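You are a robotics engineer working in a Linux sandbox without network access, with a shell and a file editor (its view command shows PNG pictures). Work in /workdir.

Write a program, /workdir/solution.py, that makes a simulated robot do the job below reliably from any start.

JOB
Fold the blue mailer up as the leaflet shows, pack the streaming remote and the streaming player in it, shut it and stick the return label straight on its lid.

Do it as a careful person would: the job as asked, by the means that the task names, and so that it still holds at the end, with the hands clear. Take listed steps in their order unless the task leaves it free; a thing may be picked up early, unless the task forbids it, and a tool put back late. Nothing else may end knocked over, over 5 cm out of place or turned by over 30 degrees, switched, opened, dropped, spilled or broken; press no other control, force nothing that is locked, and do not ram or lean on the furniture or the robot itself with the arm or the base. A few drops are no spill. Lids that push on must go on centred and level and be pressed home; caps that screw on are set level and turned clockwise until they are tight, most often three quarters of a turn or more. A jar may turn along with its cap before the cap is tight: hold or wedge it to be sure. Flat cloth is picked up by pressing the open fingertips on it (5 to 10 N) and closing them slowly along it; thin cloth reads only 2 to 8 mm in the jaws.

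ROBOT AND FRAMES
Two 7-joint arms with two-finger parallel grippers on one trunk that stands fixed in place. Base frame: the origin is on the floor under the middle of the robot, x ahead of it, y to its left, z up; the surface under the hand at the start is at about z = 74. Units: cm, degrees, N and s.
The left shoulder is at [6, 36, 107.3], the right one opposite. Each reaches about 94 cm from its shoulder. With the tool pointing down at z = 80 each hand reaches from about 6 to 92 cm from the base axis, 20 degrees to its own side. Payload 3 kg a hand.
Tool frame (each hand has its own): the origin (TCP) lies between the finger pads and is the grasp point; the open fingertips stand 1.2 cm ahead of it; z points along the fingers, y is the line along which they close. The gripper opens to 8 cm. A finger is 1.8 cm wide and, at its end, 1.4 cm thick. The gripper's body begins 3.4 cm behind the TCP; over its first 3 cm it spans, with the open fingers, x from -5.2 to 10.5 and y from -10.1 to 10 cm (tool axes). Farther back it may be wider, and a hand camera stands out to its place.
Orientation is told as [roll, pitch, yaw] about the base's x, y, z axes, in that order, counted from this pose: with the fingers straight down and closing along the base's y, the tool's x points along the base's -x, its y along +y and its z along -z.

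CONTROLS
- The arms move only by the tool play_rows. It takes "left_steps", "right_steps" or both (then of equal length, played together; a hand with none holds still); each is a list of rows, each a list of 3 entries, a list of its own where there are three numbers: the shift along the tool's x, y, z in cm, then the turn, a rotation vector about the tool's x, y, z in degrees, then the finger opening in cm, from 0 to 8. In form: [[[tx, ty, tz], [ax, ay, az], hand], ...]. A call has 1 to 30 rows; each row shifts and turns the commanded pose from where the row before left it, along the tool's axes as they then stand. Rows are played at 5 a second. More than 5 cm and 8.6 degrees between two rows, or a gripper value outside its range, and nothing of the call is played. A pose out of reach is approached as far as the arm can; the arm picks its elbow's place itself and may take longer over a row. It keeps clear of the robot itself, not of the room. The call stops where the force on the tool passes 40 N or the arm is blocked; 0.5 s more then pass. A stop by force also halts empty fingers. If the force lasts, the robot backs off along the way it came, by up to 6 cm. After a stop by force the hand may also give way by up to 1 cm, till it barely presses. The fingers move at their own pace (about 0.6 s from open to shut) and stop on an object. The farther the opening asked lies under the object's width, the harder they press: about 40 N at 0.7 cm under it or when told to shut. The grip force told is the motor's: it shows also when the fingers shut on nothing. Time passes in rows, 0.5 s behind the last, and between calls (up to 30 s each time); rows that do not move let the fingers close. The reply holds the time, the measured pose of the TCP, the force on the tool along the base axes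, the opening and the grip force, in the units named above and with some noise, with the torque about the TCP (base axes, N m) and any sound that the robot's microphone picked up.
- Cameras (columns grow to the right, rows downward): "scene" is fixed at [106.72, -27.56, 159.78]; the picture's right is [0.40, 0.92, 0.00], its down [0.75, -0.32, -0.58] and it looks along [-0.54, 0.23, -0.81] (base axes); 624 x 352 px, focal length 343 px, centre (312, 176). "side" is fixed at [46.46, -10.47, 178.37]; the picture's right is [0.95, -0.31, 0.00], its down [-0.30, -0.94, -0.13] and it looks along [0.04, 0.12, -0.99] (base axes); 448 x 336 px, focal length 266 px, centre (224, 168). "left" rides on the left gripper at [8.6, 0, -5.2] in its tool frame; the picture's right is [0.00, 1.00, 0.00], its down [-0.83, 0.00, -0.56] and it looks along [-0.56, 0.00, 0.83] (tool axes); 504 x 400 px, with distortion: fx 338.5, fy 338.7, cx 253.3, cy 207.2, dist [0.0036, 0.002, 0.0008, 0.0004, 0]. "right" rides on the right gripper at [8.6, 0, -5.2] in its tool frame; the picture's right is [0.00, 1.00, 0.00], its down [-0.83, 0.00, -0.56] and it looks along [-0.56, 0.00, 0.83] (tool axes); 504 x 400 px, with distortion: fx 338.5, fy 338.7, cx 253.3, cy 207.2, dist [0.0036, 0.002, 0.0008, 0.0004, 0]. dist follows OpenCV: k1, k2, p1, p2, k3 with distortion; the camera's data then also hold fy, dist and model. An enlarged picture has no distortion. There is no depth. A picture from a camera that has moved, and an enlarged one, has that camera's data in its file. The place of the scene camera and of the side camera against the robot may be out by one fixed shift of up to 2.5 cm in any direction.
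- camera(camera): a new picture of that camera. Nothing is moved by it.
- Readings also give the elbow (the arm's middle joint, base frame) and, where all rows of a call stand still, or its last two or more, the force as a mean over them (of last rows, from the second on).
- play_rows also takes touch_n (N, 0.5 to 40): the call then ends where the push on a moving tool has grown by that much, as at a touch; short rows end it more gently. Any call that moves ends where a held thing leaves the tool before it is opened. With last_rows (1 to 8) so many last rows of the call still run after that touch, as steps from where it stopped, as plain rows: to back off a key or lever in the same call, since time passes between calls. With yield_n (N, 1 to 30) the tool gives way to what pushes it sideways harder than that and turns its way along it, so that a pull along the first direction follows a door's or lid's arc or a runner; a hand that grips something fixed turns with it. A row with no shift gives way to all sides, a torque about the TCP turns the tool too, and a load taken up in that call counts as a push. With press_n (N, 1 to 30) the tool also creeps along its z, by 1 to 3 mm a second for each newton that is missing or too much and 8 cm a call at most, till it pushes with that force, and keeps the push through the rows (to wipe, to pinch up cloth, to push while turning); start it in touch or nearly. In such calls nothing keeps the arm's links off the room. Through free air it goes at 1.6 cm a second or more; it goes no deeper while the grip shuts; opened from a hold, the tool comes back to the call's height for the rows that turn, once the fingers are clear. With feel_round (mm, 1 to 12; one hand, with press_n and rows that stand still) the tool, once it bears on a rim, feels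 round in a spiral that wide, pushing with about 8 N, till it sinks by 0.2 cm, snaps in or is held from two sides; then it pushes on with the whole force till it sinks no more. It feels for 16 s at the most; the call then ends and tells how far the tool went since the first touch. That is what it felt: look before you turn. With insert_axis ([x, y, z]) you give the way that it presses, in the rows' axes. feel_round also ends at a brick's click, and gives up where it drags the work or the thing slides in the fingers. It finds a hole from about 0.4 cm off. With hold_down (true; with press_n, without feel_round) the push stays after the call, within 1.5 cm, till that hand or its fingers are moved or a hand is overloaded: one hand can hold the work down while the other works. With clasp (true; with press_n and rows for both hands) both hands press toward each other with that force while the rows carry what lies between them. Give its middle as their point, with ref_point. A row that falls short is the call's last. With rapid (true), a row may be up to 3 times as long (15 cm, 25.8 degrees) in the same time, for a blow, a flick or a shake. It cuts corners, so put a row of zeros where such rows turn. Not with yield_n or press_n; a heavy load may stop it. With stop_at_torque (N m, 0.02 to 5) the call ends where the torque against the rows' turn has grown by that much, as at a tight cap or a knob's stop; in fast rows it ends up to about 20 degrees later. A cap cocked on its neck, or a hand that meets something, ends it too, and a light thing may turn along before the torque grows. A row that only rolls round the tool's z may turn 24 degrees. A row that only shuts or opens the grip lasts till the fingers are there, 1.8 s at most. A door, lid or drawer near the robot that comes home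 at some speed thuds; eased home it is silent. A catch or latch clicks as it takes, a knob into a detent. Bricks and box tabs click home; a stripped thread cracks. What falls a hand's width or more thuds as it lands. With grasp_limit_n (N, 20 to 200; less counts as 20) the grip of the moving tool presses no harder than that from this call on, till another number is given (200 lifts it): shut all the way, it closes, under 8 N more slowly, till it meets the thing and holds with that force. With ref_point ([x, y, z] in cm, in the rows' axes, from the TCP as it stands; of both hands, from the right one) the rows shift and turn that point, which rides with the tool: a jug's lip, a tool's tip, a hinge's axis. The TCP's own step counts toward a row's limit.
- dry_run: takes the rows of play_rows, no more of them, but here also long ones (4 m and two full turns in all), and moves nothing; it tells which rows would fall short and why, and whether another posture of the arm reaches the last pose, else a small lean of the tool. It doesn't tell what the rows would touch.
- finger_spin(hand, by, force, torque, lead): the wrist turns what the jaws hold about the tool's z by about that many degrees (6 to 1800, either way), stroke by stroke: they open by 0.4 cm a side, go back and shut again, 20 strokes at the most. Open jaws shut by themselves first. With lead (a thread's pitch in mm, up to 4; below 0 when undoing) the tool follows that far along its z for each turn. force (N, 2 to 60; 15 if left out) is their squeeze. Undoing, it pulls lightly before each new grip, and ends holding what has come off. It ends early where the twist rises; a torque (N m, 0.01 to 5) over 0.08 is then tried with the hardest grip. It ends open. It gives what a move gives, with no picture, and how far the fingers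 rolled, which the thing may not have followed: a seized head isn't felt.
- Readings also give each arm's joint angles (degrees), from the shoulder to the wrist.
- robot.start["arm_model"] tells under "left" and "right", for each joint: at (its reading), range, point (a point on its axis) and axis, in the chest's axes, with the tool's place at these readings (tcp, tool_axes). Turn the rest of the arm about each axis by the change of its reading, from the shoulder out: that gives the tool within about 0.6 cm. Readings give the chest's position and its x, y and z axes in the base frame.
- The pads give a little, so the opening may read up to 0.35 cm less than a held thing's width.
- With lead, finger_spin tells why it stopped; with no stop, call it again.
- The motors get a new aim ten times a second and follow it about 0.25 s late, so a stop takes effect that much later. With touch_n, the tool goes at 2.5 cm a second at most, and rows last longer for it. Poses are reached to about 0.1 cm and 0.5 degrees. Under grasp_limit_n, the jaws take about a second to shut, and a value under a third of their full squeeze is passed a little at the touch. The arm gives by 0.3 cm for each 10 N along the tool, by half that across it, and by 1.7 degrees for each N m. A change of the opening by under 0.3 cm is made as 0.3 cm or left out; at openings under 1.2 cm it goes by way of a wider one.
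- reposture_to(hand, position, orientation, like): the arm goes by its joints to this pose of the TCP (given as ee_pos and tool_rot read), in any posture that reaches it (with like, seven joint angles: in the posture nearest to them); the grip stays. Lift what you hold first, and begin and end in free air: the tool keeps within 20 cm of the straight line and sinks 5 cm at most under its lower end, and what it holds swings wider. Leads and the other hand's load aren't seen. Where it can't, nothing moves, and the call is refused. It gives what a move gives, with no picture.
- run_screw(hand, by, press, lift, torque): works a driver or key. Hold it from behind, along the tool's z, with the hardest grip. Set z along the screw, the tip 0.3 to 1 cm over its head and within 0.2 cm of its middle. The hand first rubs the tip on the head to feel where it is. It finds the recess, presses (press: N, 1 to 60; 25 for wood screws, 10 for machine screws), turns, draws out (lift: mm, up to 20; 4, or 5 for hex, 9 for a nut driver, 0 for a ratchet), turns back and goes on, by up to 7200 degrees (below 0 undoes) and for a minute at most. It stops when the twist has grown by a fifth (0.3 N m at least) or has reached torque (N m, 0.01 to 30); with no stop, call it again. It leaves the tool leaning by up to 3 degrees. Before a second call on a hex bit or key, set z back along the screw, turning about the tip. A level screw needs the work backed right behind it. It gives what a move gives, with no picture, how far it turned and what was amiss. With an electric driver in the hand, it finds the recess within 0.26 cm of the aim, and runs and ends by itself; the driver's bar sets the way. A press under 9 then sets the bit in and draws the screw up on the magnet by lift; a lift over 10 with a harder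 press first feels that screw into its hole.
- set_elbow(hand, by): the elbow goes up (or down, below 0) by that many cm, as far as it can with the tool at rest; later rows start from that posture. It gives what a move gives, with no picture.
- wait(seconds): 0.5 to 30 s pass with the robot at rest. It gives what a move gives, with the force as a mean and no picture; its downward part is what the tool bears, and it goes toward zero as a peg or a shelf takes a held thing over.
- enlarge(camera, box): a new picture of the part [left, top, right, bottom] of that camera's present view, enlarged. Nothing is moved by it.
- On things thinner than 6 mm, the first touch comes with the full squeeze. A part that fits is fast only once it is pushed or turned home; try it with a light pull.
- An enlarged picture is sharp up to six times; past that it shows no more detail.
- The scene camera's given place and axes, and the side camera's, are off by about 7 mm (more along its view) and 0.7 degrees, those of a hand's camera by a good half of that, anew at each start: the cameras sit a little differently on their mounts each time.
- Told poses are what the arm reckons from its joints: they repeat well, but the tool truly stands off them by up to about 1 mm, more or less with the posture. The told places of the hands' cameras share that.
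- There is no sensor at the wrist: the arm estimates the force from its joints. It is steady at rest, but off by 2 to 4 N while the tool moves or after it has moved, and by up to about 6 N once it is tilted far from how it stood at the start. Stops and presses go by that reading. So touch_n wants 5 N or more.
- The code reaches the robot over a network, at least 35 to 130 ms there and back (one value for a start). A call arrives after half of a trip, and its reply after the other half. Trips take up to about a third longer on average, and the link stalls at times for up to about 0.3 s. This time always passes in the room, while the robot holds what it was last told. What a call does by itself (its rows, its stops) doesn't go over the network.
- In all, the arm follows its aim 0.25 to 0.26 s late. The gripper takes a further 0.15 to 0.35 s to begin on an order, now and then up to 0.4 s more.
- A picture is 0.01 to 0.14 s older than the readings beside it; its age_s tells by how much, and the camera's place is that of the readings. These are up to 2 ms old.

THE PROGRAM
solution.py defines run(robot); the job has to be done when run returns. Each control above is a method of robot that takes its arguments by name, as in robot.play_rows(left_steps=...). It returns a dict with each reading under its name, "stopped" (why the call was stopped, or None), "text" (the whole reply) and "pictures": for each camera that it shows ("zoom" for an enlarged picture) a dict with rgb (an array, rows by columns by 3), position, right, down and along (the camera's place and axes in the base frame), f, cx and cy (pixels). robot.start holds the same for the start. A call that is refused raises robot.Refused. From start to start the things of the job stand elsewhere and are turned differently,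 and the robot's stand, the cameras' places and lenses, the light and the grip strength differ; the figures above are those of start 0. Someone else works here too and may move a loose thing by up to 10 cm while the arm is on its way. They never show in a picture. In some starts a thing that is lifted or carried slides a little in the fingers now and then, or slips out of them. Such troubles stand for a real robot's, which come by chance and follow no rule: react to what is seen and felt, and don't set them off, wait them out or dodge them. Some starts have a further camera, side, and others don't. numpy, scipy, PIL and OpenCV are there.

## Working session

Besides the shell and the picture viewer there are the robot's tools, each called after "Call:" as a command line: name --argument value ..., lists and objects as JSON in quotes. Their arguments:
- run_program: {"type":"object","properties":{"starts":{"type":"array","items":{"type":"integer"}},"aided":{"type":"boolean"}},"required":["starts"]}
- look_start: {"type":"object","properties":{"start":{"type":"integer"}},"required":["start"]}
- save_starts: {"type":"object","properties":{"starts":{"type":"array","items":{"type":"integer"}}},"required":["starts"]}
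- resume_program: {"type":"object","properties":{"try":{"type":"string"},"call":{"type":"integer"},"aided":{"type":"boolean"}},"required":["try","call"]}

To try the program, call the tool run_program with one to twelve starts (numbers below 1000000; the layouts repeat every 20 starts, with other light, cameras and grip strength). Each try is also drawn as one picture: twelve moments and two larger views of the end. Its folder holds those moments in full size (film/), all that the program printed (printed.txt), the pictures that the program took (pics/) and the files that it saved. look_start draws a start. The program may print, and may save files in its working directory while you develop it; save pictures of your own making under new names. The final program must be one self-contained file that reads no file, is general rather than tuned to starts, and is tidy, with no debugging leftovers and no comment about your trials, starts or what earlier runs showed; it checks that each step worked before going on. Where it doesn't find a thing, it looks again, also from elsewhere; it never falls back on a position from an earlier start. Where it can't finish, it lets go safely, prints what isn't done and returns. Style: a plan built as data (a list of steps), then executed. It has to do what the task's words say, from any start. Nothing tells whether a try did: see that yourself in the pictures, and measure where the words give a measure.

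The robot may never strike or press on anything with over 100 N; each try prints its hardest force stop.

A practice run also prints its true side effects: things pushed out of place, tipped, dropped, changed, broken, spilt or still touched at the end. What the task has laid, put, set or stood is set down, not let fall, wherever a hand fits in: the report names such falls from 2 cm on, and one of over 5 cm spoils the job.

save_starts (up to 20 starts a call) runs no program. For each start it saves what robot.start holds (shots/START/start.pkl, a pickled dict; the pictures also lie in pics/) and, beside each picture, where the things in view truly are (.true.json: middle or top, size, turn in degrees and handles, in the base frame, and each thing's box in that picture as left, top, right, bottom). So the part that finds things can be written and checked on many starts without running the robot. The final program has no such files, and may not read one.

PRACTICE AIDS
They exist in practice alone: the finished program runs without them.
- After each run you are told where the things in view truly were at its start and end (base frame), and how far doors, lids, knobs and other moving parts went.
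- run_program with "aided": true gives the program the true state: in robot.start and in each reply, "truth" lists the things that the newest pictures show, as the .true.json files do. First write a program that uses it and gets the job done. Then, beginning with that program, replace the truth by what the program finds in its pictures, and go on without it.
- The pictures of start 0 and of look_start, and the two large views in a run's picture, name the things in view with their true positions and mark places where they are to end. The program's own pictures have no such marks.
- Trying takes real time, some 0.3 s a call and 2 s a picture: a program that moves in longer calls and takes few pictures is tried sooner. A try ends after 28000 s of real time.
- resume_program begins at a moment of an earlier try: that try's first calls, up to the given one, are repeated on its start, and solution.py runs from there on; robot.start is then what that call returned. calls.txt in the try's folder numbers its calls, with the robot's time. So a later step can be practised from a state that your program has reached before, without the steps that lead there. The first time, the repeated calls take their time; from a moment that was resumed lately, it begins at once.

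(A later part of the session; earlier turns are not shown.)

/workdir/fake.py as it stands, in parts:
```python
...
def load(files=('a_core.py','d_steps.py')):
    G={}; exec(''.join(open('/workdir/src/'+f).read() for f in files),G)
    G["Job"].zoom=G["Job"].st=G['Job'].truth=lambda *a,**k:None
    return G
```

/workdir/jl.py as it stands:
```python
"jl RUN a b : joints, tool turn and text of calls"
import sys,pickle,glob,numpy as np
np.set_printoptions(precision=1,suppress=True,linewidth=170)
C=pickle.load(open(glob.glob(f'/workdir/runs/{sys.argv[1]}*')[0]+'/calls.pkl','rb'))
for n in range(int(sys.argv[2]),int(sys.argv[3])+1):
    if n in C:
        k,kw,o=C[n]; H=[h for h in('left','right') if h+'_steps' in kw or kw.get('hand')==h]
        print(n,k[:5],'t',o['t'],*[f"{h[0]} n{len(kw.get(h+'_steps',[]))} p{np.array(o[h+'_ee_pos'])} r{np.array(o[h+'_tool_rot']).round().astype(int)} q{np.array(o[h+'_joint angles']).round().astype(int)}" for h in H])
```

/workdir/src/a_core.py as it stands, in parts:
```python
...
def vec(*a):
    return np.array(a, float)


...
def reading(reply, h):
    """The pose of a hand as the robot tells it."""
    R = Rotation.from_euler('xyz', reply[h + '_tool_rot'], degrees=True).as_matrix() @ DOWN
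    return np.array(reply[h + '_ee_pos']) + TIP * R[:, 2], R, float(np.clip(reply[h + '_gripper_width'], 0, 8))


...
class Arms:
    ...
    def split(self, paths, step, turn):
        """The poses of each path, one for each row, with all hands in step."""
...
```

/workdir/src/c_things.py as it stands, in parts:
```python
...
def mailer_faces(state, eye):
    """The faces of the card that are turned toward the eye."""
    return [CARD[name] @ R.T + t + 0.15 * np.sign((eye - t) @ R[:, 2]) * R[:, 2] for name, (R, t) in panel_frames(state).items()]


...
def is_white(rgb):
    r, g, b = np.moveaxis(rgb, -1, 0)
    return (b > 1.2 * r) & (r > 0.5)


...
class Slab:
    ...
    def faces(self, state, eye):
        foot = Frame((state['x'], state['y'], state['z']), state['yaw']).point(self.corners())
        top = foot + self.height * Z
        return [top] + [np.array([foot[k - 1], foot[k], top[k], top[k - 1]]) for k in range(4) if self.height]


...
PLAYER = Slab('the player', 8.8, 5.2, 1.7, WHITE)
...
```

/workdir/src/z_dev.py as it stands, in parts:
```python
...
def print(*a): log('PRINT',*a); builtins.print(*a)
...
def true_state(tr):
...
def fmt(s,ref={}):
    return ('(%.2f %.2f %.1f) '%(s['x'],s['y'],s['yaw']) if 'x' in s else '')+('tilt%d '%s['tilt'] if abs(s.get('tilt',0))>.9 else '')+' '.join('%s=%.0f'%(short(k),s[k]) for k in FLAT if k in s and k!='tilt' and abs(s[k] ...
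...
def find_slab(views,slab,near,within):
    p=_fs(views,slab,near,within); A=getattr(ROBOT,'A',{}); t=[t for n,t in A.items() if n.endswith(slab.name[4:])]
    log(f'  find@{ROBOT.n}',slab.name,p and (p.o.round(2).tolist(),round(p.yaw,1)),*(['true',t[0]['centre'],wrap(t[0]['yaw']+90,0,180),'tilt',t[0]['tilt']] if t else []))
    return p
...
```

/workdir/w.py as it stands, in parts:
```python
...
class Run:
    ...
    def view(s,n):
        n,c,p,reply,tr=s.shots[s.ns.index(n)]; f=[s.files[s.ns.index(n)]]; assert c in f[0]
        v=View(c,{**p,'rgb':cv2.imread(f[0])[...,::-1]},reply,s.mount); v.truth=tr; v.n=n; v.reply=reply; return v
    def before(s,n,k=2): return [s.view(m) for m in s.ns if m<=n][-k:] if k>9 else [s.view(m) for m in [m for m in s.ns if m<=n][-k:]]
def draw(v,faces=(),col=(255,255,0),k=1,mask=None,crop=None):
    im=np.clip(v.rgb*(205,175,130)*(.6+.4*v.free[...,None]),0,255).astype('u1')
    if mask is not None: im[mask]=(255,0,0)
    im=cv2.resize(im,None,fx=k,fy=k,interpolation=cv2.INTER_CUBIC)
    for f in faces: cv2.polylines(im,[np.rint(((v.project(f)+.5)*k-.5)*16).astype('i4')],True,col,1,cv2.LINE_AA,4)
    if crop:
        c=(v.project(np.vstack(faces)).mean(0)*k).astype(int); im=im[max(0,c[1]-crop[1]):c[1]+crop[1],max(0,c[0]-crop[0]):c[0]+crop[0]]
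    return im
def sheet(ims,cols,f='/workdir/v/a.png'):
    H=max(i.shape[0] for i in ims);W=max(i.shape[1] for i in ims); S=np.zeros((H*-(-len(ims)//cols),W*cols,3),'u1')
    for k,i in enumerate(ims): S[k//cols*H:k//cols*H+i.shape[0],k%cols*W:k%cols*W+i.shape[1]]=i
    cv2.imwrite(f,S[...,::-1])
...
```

```bash
cd /workdir && ./lg 3 170
```

```text
/workdir/runs/087_start12
== 3 raise the front wall @64 t123 real131
  look@78 m0 (42.70 -3.26 2.6)  | err (0.00 -0.06 -0.4) 
  look@92 m0 (43.00 -3.35 3.0) F=61 | err (0.00 -0.05 0.0) 
== 4 bend the back wall @92 t188 real224
  look@96 m0 (37.60 -3.61 -8.5)  | err (-0.02 -0.11 0.1) 
  look@98 m0 (36.54 -3.60 -9.1)  | err (-0.04 -0.10 0.2) 
  look@108 m0 (36.33 -3.70 -9.4) F=52 B=12 lid=7 | err (0.01 -0.20 0.2) 
  STOP@109 draw_floor:871 stopped in row 3 (left hand): the force on the tool passed its limit at 40 N (the readings are from after the 
  look@111 m0 (37.44 -3.82 -9.6) F=52 B=9 lid=7 | err (0.01 -0.22 0.2) 
  look@116 m0 (38.46 -3.94 -9.5) F=52 B=9 lid=6 LO=4 | err (-0.01 -0.24 0.1) LO+4 
  look@118 m0 (39.08 -3.94 -9.1) F=52 B=9 lid=7 LO=4 | err (-0.01 -0.20 0.1) LO+4 
  look@123 m0 (39.27 -3.99 -9.2) F=51 B=9 lid=6 LO=5 | err (0.01 -0.19 0.4) LO+5 
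  look@129 m0 (39.33 -3.84 -9.4) tilt10 F=52 B=11 lid=5 | err (-0.07 -0.04 -0.4) tilt10
== 5 raise the back wall @129 t264 real362
  look@134 m0 (39.34 -3.91 -9.2) F=49 B=9 lid=6 | err (0.01 -0.11 0.0) F-4 
  look@150 m0 (39.27 -3.85 -9.3) tilt0 F=52 B=71 lid=8 LI=5 | err (-0.03 -0.05 -0.3) LI+4 
== 6 crease the front wall @150 t319 real441
  look@163 m0 (55.29 0.08 -0.3) F=61 B=65 LI=4 | err (0.09 -0.02 -0.3) LI+4 
  STOP@170 crease_front:919 stopped in row 15 (right hand): the force on the tool changed by as much as was asked; the commanded pose now 
  STOP@171 crease_front:919 stopped in row 7 (right hand): the force on the tool changed by as much as was asked; the commanded pose now l
  look@182 m5 (55.92 0.17 1.3) F=102 B=65 LI=4 LFE=-1 RFE=-1 | err (0.12 -0.03 0.3) LI+4 LFE+16 RFE+16 
== 7 fold the left ears in @182 t400 real551
  look@209 m3 (55.95 0.19 1.5) B=59 LFE=61 LBE=87 | err (0.05 -0.01 0.5) LFE-14 
== 8 fold the right ears in @209 t472 real729
  look@222 m0 (55.07 1.94 0.1) B=58 LFE=65 LBE=89 | err (0.07 -0.06 0.1) LFE-9 
  look@249 m0 (55.10 2.01 0.1) B=55 LFE=66 RT=4 RFE=74 RBE=90 | err (0.10 0.01 0.1) LFE-9 
== 9 raise the right side wall @249 t570 real925
  look@272 m0 (55.13 2.01 0.0) B=56 LFE=69 RO=45 RBE=90 | err (0.03 0.01 0.0) LFE-6 RT-4 
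== 10 roll the right inner wall in and lock it @272 t626 real1047
  >>@289 latch:1026 heard: click, click
  look@302 m0 (55.00 2.01 0.0) F=93 B=84 lid=3 LFE=72 LBE=90 RO=90 RT=80 RI=100 RFE=90 RBE=90 | err (0.10 0.01 0.0) 
== 11 raise the left side wall @302 t703 real1179
  look@314 m0 (54.97 0.14 0.2) LFE=71 | err (0.07 0.04 0.2) LFE-4 
  look@335 m12/12/12/12 (55.05 0.15 0.4) LO=43 LI=5 LFE=80 | err (0.15 -0.05 0.4) LT-17 LI+4 LFE-5 
== 12 roll the left inner wall in and lock it @335 t778 real1313
  >>@350 latch:1026 heard: click, click
  look@362 m1 (55.06 0.19 0.7) F=90 B=90 lid=-2 LO=90 LT=80 LI=100 LFE=90 LBE=90 | err (0.13 0.09 -0.2) 
== 13 fold the left wing in @362 t849 real1411
  look@380 m1 (55.06 -0.22 1.1) LW=95 | err (0.16 -0.02 -0.1) LW+4 RT-14 
== 14 fold the right wing in @380 t894 real1471
  look@398 m1 (55.09 -0.09 0.5) LW=98 RW=97 | err (0.19 0.05 -0.1) LT-10 LW+6 RT-14 RW+4 
== 15 fold the tuck flap in @398 t940 real1541
  look@422 m1 (55.15 -0.13 0.9) lid=-53 tuck=59 | err (0.15 0.04 -0.3) LT-10 RT-14 
== 16 pack the remote @422 t994 real1635
  find@424 the remote ([42.64, 48.62, 74.0], -90.1) true [42.6, 48.5, 74.8] -90.0 tilt 0
  find@438 the remote ([55.0, 0.25, 74.3], -90.0) true [54.9, 0.1, 75.1] -89.0 tilt 0
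  look@443 m4 (55.28 -0.15 1.1)  | err (0.18 0.02 -0.1) LT-10 RT-14 
== 17 pack the player @443 t1040 real1691
  find@445 the player ([55.65, 43.68, 74.0], -19.2) true [54.2, 44.2, 74.8] -19.0 tilt 0
  find@459 the player ([55.27, 2.17, 75.9], 85.2) true [55.3, 2.0, 76.7] -88.0 tilt 0
  look@464 m1 (55.25 -1.18 -1.7)  | err (0.05 -0.08 0.3) LT-10 RT-14 RI+14 
== 18 bring the lid over @464 t1084 real1744
  look@482 m23/23/23/23 (55.30 -1.04 -1.7) lid=8 LW=65 | err (0.10 0.06 0.3) LT-10 LW-26 RT-14 RI+14 
== 19 tuck the lid in @482 t1126 real1817
  STOP@495 tuck_in:1136 stopped in row 14 (left hand): the held thing left the tool; the commanded pose is now the measured one
  look@503 m13/13/13/13 (54.64 -1.15 -0.8) lid=27 tuck=71 | err (0.04 -0.05 0.2) LT-10 RT-14 RI+14 
PRINT tuck the lid in: the crease lid stands at 27 degrees
  look@505 m13/13/13/13 (54.69 -1.15 -0.8) lid=27 tuck=71 | err (0.09 -0.05 0.2) LT-10 RT-14 RI+14 
== 19 tuck the lid in @505 t1183 real1918
  look@525 m3 (55.06 -1.24 -0.9) lid=75 tuck=102 | err (-0.04 -0.04 0.1) LT-10 RT-14 RI+14 
== 20 press the lid home @525 t1242 real2011
  look@533 m2 (55.13 -1.37 -0.1) lid=119 | err (0.03 -0.17 -0.1) LT-10 RT-14 RI+14 
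PRINT press the lid home: the crease lid stands at 119 degrees
  look@535 m0 (55.21 -1.30 -0.4) lid=109 | err (0.11 -0.10 -0.4) LT-10 RT-14 RI+14 
== 20 press the lid home @535 t1260 real2032
  look@543 m0 (55.12 -1.25 0.1) lid=84 tuck=94 | err (0.02 -0.05 0.1) LT-10 RT-14 RI+14 
PRINT press the lid home: the crease lid stands at 84 degrees
  look@545 m7/0 (55.11 -1.28 0.0) lid=83 tuck=95 | err (0.01 -0.08 0.0) LT-10 RT-14 RI+14 
== 20 press the lid home @545 t1279 real2050
PRINT press the lid home: dev: skipped
  look@547 m7 (55.18 -1.29 -0.3) lid=130 tuck=96 | err (0.08 -0.09 -0.3) LT-10 RT-14 RI+14 
== 20 press the lid home @547 t1279 real2053
PRINT press the lid home: dev: skipped
END @547 real2053
/workdir/runs/087_start17
== 3 raise the front wall @64 t122 real129
  STOP@68 drag:801 stopped in row 14 (right hand): the force on the tool passed its limit at 40 N (the readings are from after th
PRINT raise the front wall: stopped in row 14 (right hand): the force on the tool passed its limit at 40 N (the readings are from after the stop); the commanded pose is n
  look@78 m0 (42.12 -8.68 55.6) F=-0 | err (-0.08 -0.08 -0.4) 
== 3 raise the front wall @78 t153 real166
  look@92 m0 (32.03 -3.29 7.4)  | err (-0.07 0.01 0.4) 
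  look@105 m0 (32.41 -2.16 1.6) RT=4 | err (-0.09 -0.06 0.6) 
  STOP@113 raise_front:857 stopped in row 4 (left hand): the force on the tool passed its limit at 40 N (the readings are from after the 
PRINT raise the front wall: stopped in row 4 (left hand): the force on the tool passed its limit at 40 N (the readings are from after the stop); the commanded pose is now
  look@119 m0 (36.22 -2.06 3.1) F=41 RT=5 | err (-0.08 -0.06 0.1) RT+5 
== 3 raise the front wall @119 t246 real308
PRINT raise the front wall: dev: skipped
  look@121 m0 (36.22 -2.07 3.1) F=41 RT=5 | err (-0.08 -0.07 0.1) RT+5 
== 3 raise the front wall @121 t246 real313
PRINT raise the front wall: dev: skipped
END @121 real313
```

```bash
cd /workdir && ./lo 087_start12 17 190; ./lo 087_start12 18 190;  ./lo 087_start12 19 190; ./lo 087_start12 20 190 | head -12
```

```text
== 17 pack the player @443 t1040 real1691
   [hover:1154 @444] l:[-0.4 44.4 15. ] F[1 0 1] g8.01 | (55.10 -0.20 1.0) LT=90 LI=90
  find@445 the player ([55.65, 43.68, 74.0], -19.2) true [54.2, 44.2, 74.8] -19.0 tilt 0
   [pick:1164 @446] l:[ 1.2 43.8  3.1] F[2 0 0] g8.01 | (55.10 -0.20 1.0) LT=90 LI=90
   [pick:1165 @447] l:[ 1.2 43.8  0.6] F[1 0 0] g8.01 | (55.10 -0.20 1.0) LT=90 LI=90
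   [pick:1166 @448] l:[ 1.2 43.9  0.6] F[1 0 0] g5.59 | (55.10 -0.20 1.0) LT=90 LI=90
   [pick:1167 @449] l:[ 1.2 43.9  0.6] F[1 0 0] g5.15 | (55.10 -0.20 1.0) LT=90 LI=90
   [carry:1171 @450] l:[ 1.2 43.9  2.5] F[ 1  0 -1] g5.15 | (55.10 -0.20 1.0) LT=90 LI=90
   [carry:1171 @451] l:[ 0.8 21.   2.4] F[ 1  0 -1] g5.15 | (55.10 -0.18 1.2) LT=90 LI=90 RI=86
   [carry:1171 @452] l:[-2.4  0.5  8.6] F[ 1 -1  0] g5.15 | (55.20 -1.06 -2.5) lid=-50 LT=90 LI=90 RT=94 RI=86
   [carry:1171 @453] l:[0.1 0.6 3.4] F[1 1 0] g5.15 | (55.20 -1.06 -2.5) tilt3 LT=90 LI=90 RT=94 RI=86
   [pack:1216 @454] l:[0.1 0.5 2.5] F[1 0 4] g5.15 | (55.20 -1.06 -2.5) LT=90 LI=90 RT=94 RI=86
   [release:1177 @455] l:[0.1 0.5 2.5] F[2 0 2] g5.65 | (55.20 -1.06 -2.5) tilt1 LT=90 LI=90 RT=94 RI=86
   [pack:1218 @456] l:[-2.3  0.6  9. ] F[1 1 1] g5.65 | (55.20 -1.08 -1.9) LT=90 LI=90 RT=94 RI=86
   [view_from:653 @457] l:[-2.3  0.5 28. ] F[1 0 1] g5.65 | (55.20 -1.08 -1.9) LT=90 LI=90 RT=94
   [view_from:653 @458] l:[ 1.4 -0.1 20.2] F[ 2 -1  2] g7.96 | (55.20 -1.08 -1.9) LT=90 LI=90 RT=94
  find@459 the player ([55.27, 2.17, 75.9], 85.2) true [55.3, 2.0, 76.7] -88.0 tilt 0
   [park:187 @460] l:[ 1.5 -0.1 23.7] F[ 2 -1  0] g7.96 | (55.20 -1.08 -1.9) LT=90 LI=90 RT=94
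  look@464 m1 (55.25 -1.18 -1.7)  | err (0.05 -0.08 0.3) LT-10 RT-14 RI+14 
== 18 bring the lid over @464 t1084 real1744
   [hold_down:726 @465] r:[ -3.9 -11.5  11.2] F[ 1  3 -2] g0.00 | (55.20 -1.09 -2.3) LT=90 RT=94 RI=86
   [hold_down:727 @466] r:[-3.9 -8.8  8.4] F[ 0  2 -2] g0.00 | (55.20 -1.09 -2.3) LT=90 LI=90 RT=94 RI=86
   [hold_down:728 @467] r:[-3.9 -8.7  6.9] F[ 0  4 -1] g0.00 | (55.20 -1.09 -2.3) LT=90 LI=90 RT=94 RI=86
   [hold_down:729 @468] r:[-3.8 -8.7  6.7] F[-2  1 15] g0.00 | (55.20 -1.09 -2.3) LT=90 LI=90 RT=94 RI=86
   [bring_lid_over:1107 @469] l:[16.6  2.1 17.3] F[2 0 1] g3.96 | (55.20 -1.09 -2.3) RT=94 RI=86
   [bring_lid_over:1108 @470] l:[16.6  2.  10.4] F[1 1 0] g3.96 | (55.20 -1.09 -2.3) RT=94 RI=86
   [bring_lid_over:1109 @471] l:[ 2.2  1.9 13.9] F[ 2 -1  0] g3.96 | (55.20 -1.10 -2.4) lid=26 LT=90 RT=94 RI=86
   [bring_lid_over:1109 @472] l:[ 1.   1.9 13.3] F[1 0 0] g3.96 | (55.20 -1.10 -2.4) lid=35 LT=90 RT=94 RI=86
   [bring_lid_over:1110 @473] l:[10.3  2.  14.1] F[ 1 -1  0] g3.96 | (55.20 -1.09 -2.3) lid=7 RT=94 RI=86
   [park:187 @474] l:[10.2  1.9 24.7] F[1 1 0] g3.96 | (55.20 -1.09 -2.3) lid=7 RT=94 RI=86
   [let_up:740 @477] r:[ -3.9 -11.5  10.4] F[ 0  2 -3] g0.00 | (55.21 -1.07 -2.6) lid=7 RT=94 RI=86
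   [park:187 @478] r:[ -3.9 -11.5  24.6] F[ 1  2 -3] g0.00 | (55.21 -1.07 -2.6) lid=7 RT=94 RI=86
  look@482 m23/23/23/23 (55.30 -1.04 -1.7) lid=8 LW=65 | err (0.10 0.06 0.3) LT-10 LW-26 RT-14 RI+14 
== 19 tuck the lid in @482 t1126 real1817
   [hold_down:726 @483] r:[ -3.9 -11.7  11. ] F[ 1  3 -2] g0.00 | (55.21 -1.07 -2.6) RT=94 RI=86
   [hold_down:727 @484] r:[-4.  -8.7  8.3] F[ 1  2 -1] g0.00 | (55.21 -1.07 -2.6) RT=94 RI=86
   [hold_down:728 @485] r:[-3.8 -8.7  6.9] F[0 3 0] g0.00 | (55.21 -1.07 -2.6) LT=90 RT=94 RI=86
   [hold_down:729 @486] r:[-3.8 -8.7  6.8] F[-2  4 13] g0.00 | (55.21 -1.07 -2.6) LT=90 RT=94 RI=86
   [tuck_in:1129 @487] l:[ 4.7  1.  22.7] F[2 0 0] g7.96 | (55.20 -1.09 -2.3) RT=94 RI=86
   [tuck_in:1131 @488] l:[-1.1  1.  15.1] F[3 0 1] g7.96 | (55.20 -1.10 -2.4) lid=19 LT=90 RT=94 RI=86
   [tuck_in:1131 @489] l:[-1.4  1.  13. ] F[ 3 -1  2] g7.66 | (55.19 -1.06 -2.2) lid=34 LT=90 RT=94 RI=86
   [tuck_in:1132 @490] l:[ 0.1  0.9 10.4] F[-1 -2  4] g5.46 | (55.10 -1.03 -1.8) lid=37 tuck=121 LT=90 RT=94 RI=86
   [tuck_in:1134 @491] r:[ -4.9 -16.7  10.3] F[ 1  2 -3] g0.00 | (55.31 -1.08 -2.3) lid=37 tuck=120 LT=90 LI=90 RT=94
   [park:187 @492] r:[ -4.9 -16.6  24.1] F[ 1  2 -2] g0.00 | (55.31 -1.08 -2.3) lid=37 tuck=120 LT=90 LI=90 RT=94
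  STOP@495 tuck_in:1136 stopped in row 14 (left hand): the held thing left the tool; the commanded pose is now the measured one
   [tuck_in:1136 @495] l:[-1.1  1.   8.2] F[0 0 2] g5.32 | (55.31 -1.13 -1.7) lid=56 tuck=122 LT=90 LI=90 RT=94
   [tuck_in:1136 @496] l:[-1.1  0.9  7.4] F[ 0  0 10] g5.24 | (55.74 -1.18 -1.6) lid=64 tuck=120 LT=90 LI=90 RT=94
   [tuck_in:1137 @497] l:[-2.7  1.   8.1] F[2 0 1] g7.85 | (55.00 -1.13 -1.4) lid=70 tuck=103 LT=90 LI=90 RT=94
   [let_up:740 @498] l:[-1.9  1.1 15.4] F[ 2 -1 -1] g7.85 | (54.60 -1.11 -0.8) lid=26 tuck=72 LT=90 LI=90 RT=94
   [park:187 @499] l:[-1.8  1.  24.6] F[ 1 -1  0] g7.85 | (54.60 -1.11 -0.8) lid=26 tuck=72 LT=90 LI=90 RT=94
  look@503 m13/13/13/13 (54.64 -1.15 -0.8) lid=27 tuck=71 | err (0.04 -0.05 0.2) LT-10 RT-14 RI+14 
PRINT tuck the lid in: the crease lid stands at 27 degrees
  look@505 m13/13/13/13 (54.69 -1.15 -0.8) lid=27 tuck=71 | err (0.09 -0.05 0.2) LT-10 RT-14 RI+14 
== 19 tuck the lid in @505 t1183 real1918
   [hold_down:726 @506] r:[ -3.9 -11.5  11.2] F[ 0  3 -2] g0.00 | (54.61 -1.09 -0.8) lid=26 tuck=72 RT=94 RI=86
   [hold_down:727 @507] r:[-4.  -8.7  8.4] F[0 3 0] g0.00 | (54.61 -1.09 -0.8) lid=26 tuck=72 RT=94 RI=86
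   [hold_down:728 @508] r:[-3.8 -8.7  6.9] F[ 2  2 -1] g0.00 | (54.61 -1.09 -0.8) lid=26 tuck=72 RT=94 RI=86
   [hold_down:729 @509] r:[-3.8 -8.7  6.8] F[-3  2 15] g0.00 | (54.61 -1.09 -0.8) lid=26 tuck=72 RT=94 RI=86
   [tuck_in:1129 @510] l:[ 4.5  0.8 22.8] F[2 0 1] g7.85 | (54.61 -1.09 -0.8) lid=26 tuck=72 RT=94 RI=86
   [tuck_in:1131 @511] l:[-1.1  1.  15.1] F[ 3 -1  1] g7.85 | (54.61 -1.08 -0.7) lid=26 tuck=72 LT=90 RT=94 RI=86
   [tuck_in:1131 @512] l:[-1.4  1.  13. ] F[ 3 -1  1] g7.46 | (54.61 -1.08 -0.7) lid=36 tuck=72 LT=90 RT=94 RI=86
   [tuck_in:1132 @513] l:[ 0.1  1.  10.3] F[ 0 -2  3] g5.32 | (54.61 -1.10 -0.8) lid=38 tuck=122 LT=90 RT=94 RI=86
   [tuck_in:1134 @514] r:[ -4.9 -16.7  10.3] F[ 1  2 -3] g0.00 | (54.80 -1.11 -0.8) lid=38 tuck=121 LT=90 LI=90 RT=94
   [park:187 @515] r:[ -4.9 -16.6  20.8] F[ 0  3 -4] g0.00 | (54.80 -1.11 -0.8) lid=38 tuck=121 LT=90 LI=90 RT=94
   [tuck_in:1136 @518] l:[-1.3  0.9  7.2] F[-1  2  8] g5.24 | (55.81 -1.16 -0.6) lid=70 tuck=108 LT=90 LI=90 RT=94
   [tuck_in:1137 @519] l:[-2.8  0.9  8.1] F[1 0 2] g8.01 | (55.10 -1.23 -0.2) lid=73 tuck=102 LT=90 LI=90 RT=94
   [let_up:740 @520] l:[-1.9  1.  15.5] F[1 0 0] g8.01 | (55.10 -1.23 -0.2) lid=73 tuck=102 LT=90 LI=90 RT=94
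   [park:187 @521] l:[-1.9  1.  21.3] F[2 0 0] g8.01 | (55.10 -1.23 -0.2) lid=73 tuck=102 LT=90 LI=90 RT=94
  look@525 m3 (55.06 -1.24 -0.9) lid=75 tuck=102 | err (-0.04 -0.04 0.1) LT-10 RT-14 RI+14 
== 20 press the lid home @525 t1242 real2011
   [press_lid:1141 @526] l:[-3.5 -0.  11.2] F[ 2 -1  1] g6.01 | (55.11 -1.23 -0.5) lid=73 tuck=102 LT=90 LI=90 RT=94
   [press_lid:1142 @527] l:[-3.6 -0.1  6. ] F[0 0 2] g5.98 | (55.11 -1.23 -0.5) LT=90 RT=94 RI=86
   [let_up:740 @528] l:[-3.5 -0.1 13.5] F[0 0 0] g6.01 | (55.11 -1.23 -0.5) LT=90 RT=94 RI=86
   [park:187 @529] l:[-3.6 -0.1 15. ] F[2 0 1] g6.01 | (55.11 -1.23 -0.5) LT=90 LI=90 RT=94
  look@533 m2 (55.13 -1.37 -0.1) lid=119 | err (0.03 -0.17 -0.1) LT-10 RT-14 RI+14 
PRINT press the lid home: the crease lid stands at 119 degrees
  look@535 m0 (55.21 -1.30 -0.4) lid=109 | err (0.11 -0.10 -0.4) LT-10 RT-14 RI+14 
== 20 press the lid home @535 t1260 real2032
   [press_lid:1141 @536] l:[-3.4  0.  10.9] F[ 1 -1  0] g6.01 | (55.11 -1.23 -0.5) LT=90 RT=94 RI=86
   [press_lid:1142 @537] l:[-3.5 -0.   6. ] F[1 1 2] g6.01 | (55.11 -1.23 -0.5) LT=90 RT=94 RI=86
   [let_up:740 @538] l:[-3.5 -0.  13.5] F[2 0 0] g6.01 | (55.11 -1.23 -0.5) LT=90 RT=94 RI=86
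```

```bash
cd /workdir && ./lo 087_start17 3 190 | grep -v "park\|let_go"; ./lo 087_start12 3 190 | grep raise_front;  python3 - <<'E'
import pickle
C=pickle.load(open('runs/087_start17/calls.pkl','rb'))
for n in (68,113): print(C[n][2]['text'][-700:].replace('\n',' | '))
E
python3 jl.py 087_start17 108 114
```

```text
== 3 raise the front wall @64 t122 real129
   [drag:796 @65] l:[16.4  6.4  1.7] F[ 1 -1  1] g0.00 | (43.69 -13.57 54.4) 
   [drag:796 @66] r:[ 0.1 -8.3  1.5] F[1 0 0] g0.00 | (43.68 -13.59 54.5) 
   [drag:797 @67] l:[16.4  6.5  0.3] F[ 1  4 10] g0.00 r:[-0.  -8.3  0.3] F[0 0 7] g0.00 | (43.68 -13.59 54.5) 
  STOP@68 drag:801 stopped in row 14 (right hand): the force on the tool passed its limit at 40 N (the readings are from after th
   [drag:801 @68] l:[19.4 11.2  0.3] F[0 0 1] g0.00 r:[ 3.  -3.4  0.3] F[ 0 -1  0] g1.01 | (42.13 -8.70 55.6) 
PRINT raise the front wall: stopped in row 14 (right hand): the force on the tool passed its limit at 40 N (the readings are from after the stop); the commanded pose is now the measured one
  look@78 m0 (42.12 -8.68 55.6) F=-0 | err (-0.08 -0.08 -0.4) 
== 3 raise the front wall @78 t153 real166
   [drag:796 @79] l:[16.5  6.5  1.5] F[ 0  0 -1] g0.00 | (42.19 -8.61 55.5) 
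   [drag:796 @80] r:[ 0.  -8.3  1.6] F[1 1 0] g0.00 | (42.18 -8.63 55.6) 
   [drag:797 @81] l:[16.5  6.5  0.3] F[0 3 9] g0.00 r:[ 0.1 -8.3  0.3] F[-2  2 10] g0.00 | (42.18 -8.63 55.6) 
   [drag:801 @82] l:[19.1  8.5  0.3] F[ 3  7 11] g0.00 r:[-2.   1.8  0.3] F[ 3 -3  6] g0.00 | (35.93 -2.90 34.6) 
   [drag:801 @83] l:[14.3  2.9  0.3] F[ 5  3 10] g0.00 r:[-7.3  8.   0.3] F[ 2 -5  9] g0.00 | (32.21 -3.21 7.3) 
   [drag:802 @84] l:[14.1  2.8  3. ] F[0 0 1] g0.00 r:[-7.4  8.2  3. ] F[2 0 0] g0.00 | (32.14 -3.26 7.1) 
  look@92 m0 (32.03 -3.29 7.4)  | err (-0.07 0.01 0.4) 
   [drag:796 @93] l:[16.4  6.5  1.5] F[ 1  0 -1] g0.00 | (32.14 -3.27 7.1) 
   [drag:796 @94] r:[ 0.1 -8.4  1.3] F[0 1 0] g0.00 | (32.14 -3.26 7.1) 
   [drag:797 @95] l:[16.5  6.4  0.3] F[-3  3  8] g0.00 r:[ 0.1 -8.3  0.3] F[ 2 -1 11] g0.00 | (32.14 -3.26 7.1) 
   [drag:801 @96] l:[17.8  5.6  0.3] F[-3  3  8] g0.00 r:[-0.3 -7.1  0.3] F[ 4 -4 12] g0.00 | (32.51 -2.14 1.7) 
   [drag:802 @97] l:[17.8  5.5  3. ] F[ 0  0 -1] g0.00 r:[-0.5 -7.   3. ] F[-1  0 -2] g0.00 | (32.51 -2.09 1.1) 
  look@105 m0 (32.41 -2.16 1.6) RT=4 | err (-0.09 -0.06 0.6) 
   [raise_front:851 @106] l:[-8.9 -6.   4.8] F[ 1 -1  1] g7.96 | (32.50 -2.10 1.2) 
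   [raise_front:852 @107] l:[-7.2 -6.  -0.5] F[1 0 2] g7.96 | (32.50 -2.10 1.2) 
   [raise_front:853 @108] l:[-7.2 -6.1 -0.9] F[ 0  4 10] g8.00 | (32.58 -2.14 1.5) 
   [raise_front:854 @109] l:[-6.7 -6.2 -0.8] F[ 1  0 11] g7.22 | (32.62 -2.24 1.5) 
   [raise_front:856 @110] l:[-5.9 -6.1  1.7] F[-2  0  6] g5.85 | (32.72 -2.24 1.5) F=55
   [raise_front:856 @111] l:[-4.8 -6.1  1.8] F[-5  1 10] g3.67 | (33.40 -2.10 1.9) F=77
   [raise_front:856 @112] l:[-4.1 -6.1  1.6] F[-8  3 19] g2.18 | (34.70 -1.98 2.5) F=74
  STOP@113 raise_front:857 stopped in row 4 (left hand): the force on the tool passed its limit at 40 N (the readings are from after the 
   [raise_front:857 @113] l:[-4.  -6.2  1.7] F[-1  1  4] g3.08 | (35.10 -2.00 2.4) F=66
PRINT raise the front wall: stopped in row 4 (left hand): the force on the tool passed its limit at 40 N (the readings are from after the stop); the commanded pose is now the measured one
  look@119 m0 (36.22 -2.06 3.1) F=41 RT=5 | err (-0.08 -0.06 0.1) RT+5 
== 3 raise the front wall @119 t246 real308
PRINT raise the front wall: dev: skipped
  look@121 m0 (36.22 -2.07 3.1) F=41 RT=5 | err (-0.08 -0.07 0.1) RT+5 
== 3 raise the front wall @121 t246 real313
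PRINT raise the front wall: dev: skipped
PRINT Not done: raise the front wall; bend the back wall; raise the back wall; crease the front wall; fold the left ears in; fold the right ears in; raise the right side wall; roll the right
END @121 real313
   [raise_front:851 @79] l:[-8.7 -6.   4.7] F[0 0 0] g8.01 | (42.70 -3.22 2.5) 
   [raise_front:852 @80] l:[-7.3 -6.  -0.4] F[-1  0  0] g8.01 | (42.70 -3.22 2.5) 
   [raise_front:853 @81] l:[-7.2 -6.  -1. ] F[-5  8 22] g8.01 | (42.70 -3.26 2.5) 
   [raise_front:854 @82] l:[-6.8 -6.1 -0.9] F[-2  4 22] g7.30 | (42.80 -3.32 2.5) 
   [raise_front:856 @83] l:[-6.  -6.1  1.4] F[-3  3 20] g5.74 | (42.78 -3.38 2.7) F=55
   [raise_front:856 @84] l:[-4.7 -6.2  1.7] F[-1  2 22] g3.59 | (42.80 -3.40 3.1) F=89
   [raise_front:856 @85] l:[-4.  -6.2  1.3] F[-2  1 25] g1.87 | (42.82 -3.40 2.9) F=115
   [raise_front:857 @86] l:[-7.1 -6.   2.2] F[ 2 -1  2] g8.01 | (43.00 -3.30 3.1) F=61
   [raise_front:858 @87] l:[-7.3 -6.   8.7] F[ 2 -1  1] g8.01 | (43.00 -3.30 3.1) F=61
ol_rot: [0.0, 0.0, 144.4] | right_contact_force: [0.8, -0.8, -0.2] | right_ft_torque: [0.05, 0.08, 0.14] | right_gripper_width: 1.01 | right_grasp_force: 0.1 | right_joint angles: [24.0, 27.5, 3.3, 138.6, -6.3, 14.0, -111.4] | right_elbow: [25.78, -26.61, 131.5] | left joints allow a turn about the tool's z of: [250.0, -160.0] | right joints allow a turn about the tool's z of: [280.0, -140.0] | chest position: [-0.01, 0.0, 107.31] | chest axes: [[1.0, 0.0001, 0.0001], [-0.0001, 1.0, -0.0001], [-0.0001, 0.0001, 1.0]] | stops so far: 1, the hardest at 40 N | stopped in row 14 (right hand): the force on the tool passed its limit at 40 N (the readings are from after the stop); the commanded pose is now the measured one
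6, -74.0] | left_elbow: [9.68, 10.4, 127.21] | right_ee_pos: [49.97, -36.4, 112.2] | right_tool_rot: [-0.3, -16.0, 90.0] | right_contact_force: [0.0, 0.5, 1.2] | right_ft_torque: [-0.21, 0.11, 0.12] | right_gripper_width: 8.0 | right_grasp_force: 0.0 | right_joint angles: [-0.6, -20.2, -5.5, 132.9, 15.0, 69.2, -101.3] | right_elbow: [2.8, -36.81, 139.8] | left joints allow a turn about the tool's z of: [140.0, -200.0] | chest position: [-0.0, -0.01, 107.31] | chest axes: [[1.0, 0.0, 0.0], [0.0, 1.0, 0.0], [0.0, 0.0, 1.0]] | stops so far: 2, the hardest at 40 N | stopped in row 4 (left hand): the force on the tool passed its limit at 40 N (the readings are from after the stop); the commanded pose is now the measured one
108 play_ t 223.3 l n9 p[25.1 -8.5 74.2] r[ 18   0 -88] q[-70 -38 148 139  16   6 -21]
109 play_ t 224.7 l n4 p[25.5 -8.5 74.3] r[ 18   0 -88] q[-71 -38 148 139  16   6 -21]
110 play_ t 229.4 l n21 p[27.1 -8.4 76.8] r[-19   0 -88] q[-91 -32 153 127  50  43 -66]
111 play_ t 232.5 l n13 p[28.4 -8.4 76.9] r[-30   0 -88] q[-87 -40 143 120  58  62 -74]
112 play_ t 235.3 l n11 p[29.1 -8.4 76.7] r[-30   0 -88] q[-88 -40 143 119  58  62 -74]
113 play_ t 236.6 l n17 p[29.2 -8.4 76.8] r[-29   0 -88] q[-87 -40 142 120  58  62 -74]
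114 play_ t 239.3 l n9 p[31.6 -8.2 81. ] r[-29   0 -88] q[-87 -37 138 119  53  66 -72]
```

```bash
cd /workdir && cat > t.py <<'E'
from w import *
for r,a,b in (('087_start17',106,113),('087_start12',79,86)):
    C=pickle.load(open(f'runs/{r}/calls.pkl','rb')); o=C[a][2]; h='left'
    tip,R,g=reading(o,h); p=tip-1.2*R[:,2]
    for n in range(a+1,b+1):
        k,kw,o=C[n]
        for t,w_,g in kw['left_steps']: p=p+R@t; R=R@Rotation.from_rotvec(w_,degrees=True).as_matrix()
        m,M,_=reading(o,h); print(r,n,'meas-cmd',m-1.2*M[:,2]-p,Rotation.from_matrix(M@R.T).as_rotvec(degrees=True),o['left_contact_force'],o['left_ft_torque'],[l for l in o['text'].split('\n') if not l.startswith(('t:','left','right','chest'))])
E
python3 t.py; python3 jl.py 087_start17 104 107; python3 jl.py 087_start17 88 96 | cut -c1-150
```

```text
087_start17 107 meas-cmd [ 0.02  0.01 -0.02] [0.1 0.  0. ] [1.0, 0.2, 1.9] [-0.1, 0.13, -0.07] ['stops so far: 1, the hardest at 40 N']
087_start17 108 meas-cmd [ 0.05 -0.07  1.04] [-0.08 -0.7   0.2 ] [-0.3, 3.9, 9.8] [0.0, -0.34, 0.12] ['stops so far: 1, the hardest at 40 N']
087_start17 109 meas-cmd [ 0.11 -0.14  1.01] [ 0.02 -0.8  -0.1 ] [1.4, 0.5, 10.9] [-0.05, -0.26, -0.09] ['stops so far: 1, the hardest at 40 N']
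087_start17 110 meas-cmd [ 0.12 -0.13  0.99] [ 0.03 -1.   -0.09] [-2.3, -0.4, 5.6] [0.05, -0.46, -0.07] ['stops so far: 1, the hardest at 40 N']
087_start17 111 meas-cmd [ 0.04 -0.13  1.02] [ 0.11 -0.4  -0.1 ] [-5.5, 0.4, 10.0] [0.03, -0.31, 0.21] ['stops so far: 1, the hardest at 40 N']
087_start17 112 meas-cmd [-0.1  -0.14  1.26] [ 0.  -0.1 -0.1] [-7.6, 3.1, 18.7] [0.01, -0.05, 0.21] ['stops so far: 1, the hardest at 40 N']
087_start17 113 meas-cmd [ 3.36 -0.06 -0.54] [-0.31 11.   -0.26] [-0.8, 1.2, 4.0] [0.08, -0.15, 0.23] ['stops so far: 2, the hardest at 40 N', 'stopped in row 4 (left hand): the force on the tool passed its limit at 40 N (the readings are from after the stop); the commanded pose is now the measured one']
087_start12 80 meas-cmd [-0.03  0.03  0.02] [0. 0. 0.] [-0.5, -0.3, 0.5] [0.02, -0.19, 0.0] []
087_start12 81 meas-cmd [ 0.02 -0.02  0.94] [-0.11 -1.81  0.4 ] [-5.5, 7.7, 21.7] [-0.18, -1.12, 0.27] []
087_start12 82 meas-cmd [-0.   -0.06  0.94] [-0.22 -1.71  0.3 ] [-2.4, 4.0, 21.6] [0.19, -0.95, 0.12] []
087_start12 83 meas-cmd [ 0.04 -0.14  0.75] [-0.01 -2.   -0.1 ] [-3.2, 3.0, 19.8] [-0.02, -1.05, 0.06] []
087_start12 84 meas-cmd [ 0.04 -0.16  0.85] [ 0.06 -1.3  -0.  ] [-0.9, 2.2, 21.5] [-0.06, -0.44, 0.14] []
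087_start12 85 meas-cmd [ 0.   -0.17  0.92] [-0.06 -0.8   0.1 ] [-2.5, 0.9, 25.1] [0.11, -0.47, -0.03] []
087_start12 86 meas-cmd [ 0.05 -0.02  0.03] [ 0.2  -0.09 -0.2 ] [2.3, -0.4, 1.7] [-0.04, 0.12, 0.07] []
106 play_ t 218.4 l n20 p[23.3 -8.4 80. ] r[ 17   0 -88] q[-59 -29 136 144  12  12 -18]
107 play_ t 221.0 l n10 p[25.  -8.4 74.7] r[ 17   0 -88] q[-71 -37 148 140  16   6 -22]
88 play_ t 183.2 r n3 p[ 31.3 -10.2  90.2] r[ 0  0 90] q[ 56 -13 -12 163  -5  30 -40]
89 repos t 185.5 r n0 p[ 50.  -36.4 112.1] r[  0 -16  90] q[   1  -20   -7  133   15   70 -101]
90 play_ t 186.7 r n3 p[ 50.  -36.3 112.2] r[  0 -16  90] q[   1  -20   -7  133   14   69 -101]
93 play_ t 191.9 l n15 p[47.4  5.3 76.7] r[  0   0 -83] q[ 22  30  12 132 -17  20 -34]
94 play_ t 195.4 r n15 p[ 33.2 -11.6  76.5] r[ 0  0 97] q[ 23  18  10 157 -37   6 -28]
95 play_ t 198.0 l n10 p[47.6  5.2 75.5] r[  0   0 -83] q[ 23  32  11 131 -18  19 -33] r n10 p[ 33.2 -11.5  75.5] r[ 0  0 97] q[ 27  20   6 156 -40   
96 play_ t 200.1 l n8 p[49.   4.5 75.5] r[  0   0 -90] q[ 21  33  13 127 -20  21 -40] r n8 p[ 32.6 -10.4  75.5] r[ 0  0 90] q[ 30  20   6 156 -37   4 
```

```bash
cd /workdir && cat > t.py <<'E'
from w import *
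R=Run('087_start12'); C=pickle.load(open(R.d+'/calls.pkl','rb')); ims=[]
v=R.view(445); p=find_slab([v],PLAYER,vec(54.1,44,74),14); print(p.o,p.yaw)
ims.append(draw(v,PLAYER.faces(dict(x=p.o[0],y=p.o[1],z=74,yaw=p.yaw),0),k=1)); ims.append(draw(v,mask=is_white(v.rgb)))
v=R.view(459); ims.append(draw(v)); 
for n in (482,533):
  e=C['look',n][5]
  for v in R.before(n,2): ims.append(draw(v,mailer_faces(e,v.place),k=2,crop=(252,200)))
for v in R.before(503,2): ims.append(draw(v,mailer_faces(C['look',503][5],v.place),k=2,crop=(252,200)))
sheet(ims,3)
for n in (527,529,539): print(fmt(true_state(C[n][2]['truth'])[0]))
E
python3 t.py
```

```text
[55.65 43.68 74.  ] -19.178531759544793
(55.11 -1.23 -0.5) F=89 B=91 lid=90 tuck=89 LT=90 LFE=90 LW=91 RT=94 RI=86 RFE=90 RW=92
(55.11 -1.23 -0.5) F=89 B=91 lid=90 tuck=89 LT=90 LI=90 LFE=90 LW=91 RT=94 RFE=90 RW=92
(55.11 -1.23 -0.5) F=89 B=91 lid=91 tuck=89 LT=90 LI=90 LFE=90 LW=91 RT=94 RFE=90 RW=92
```

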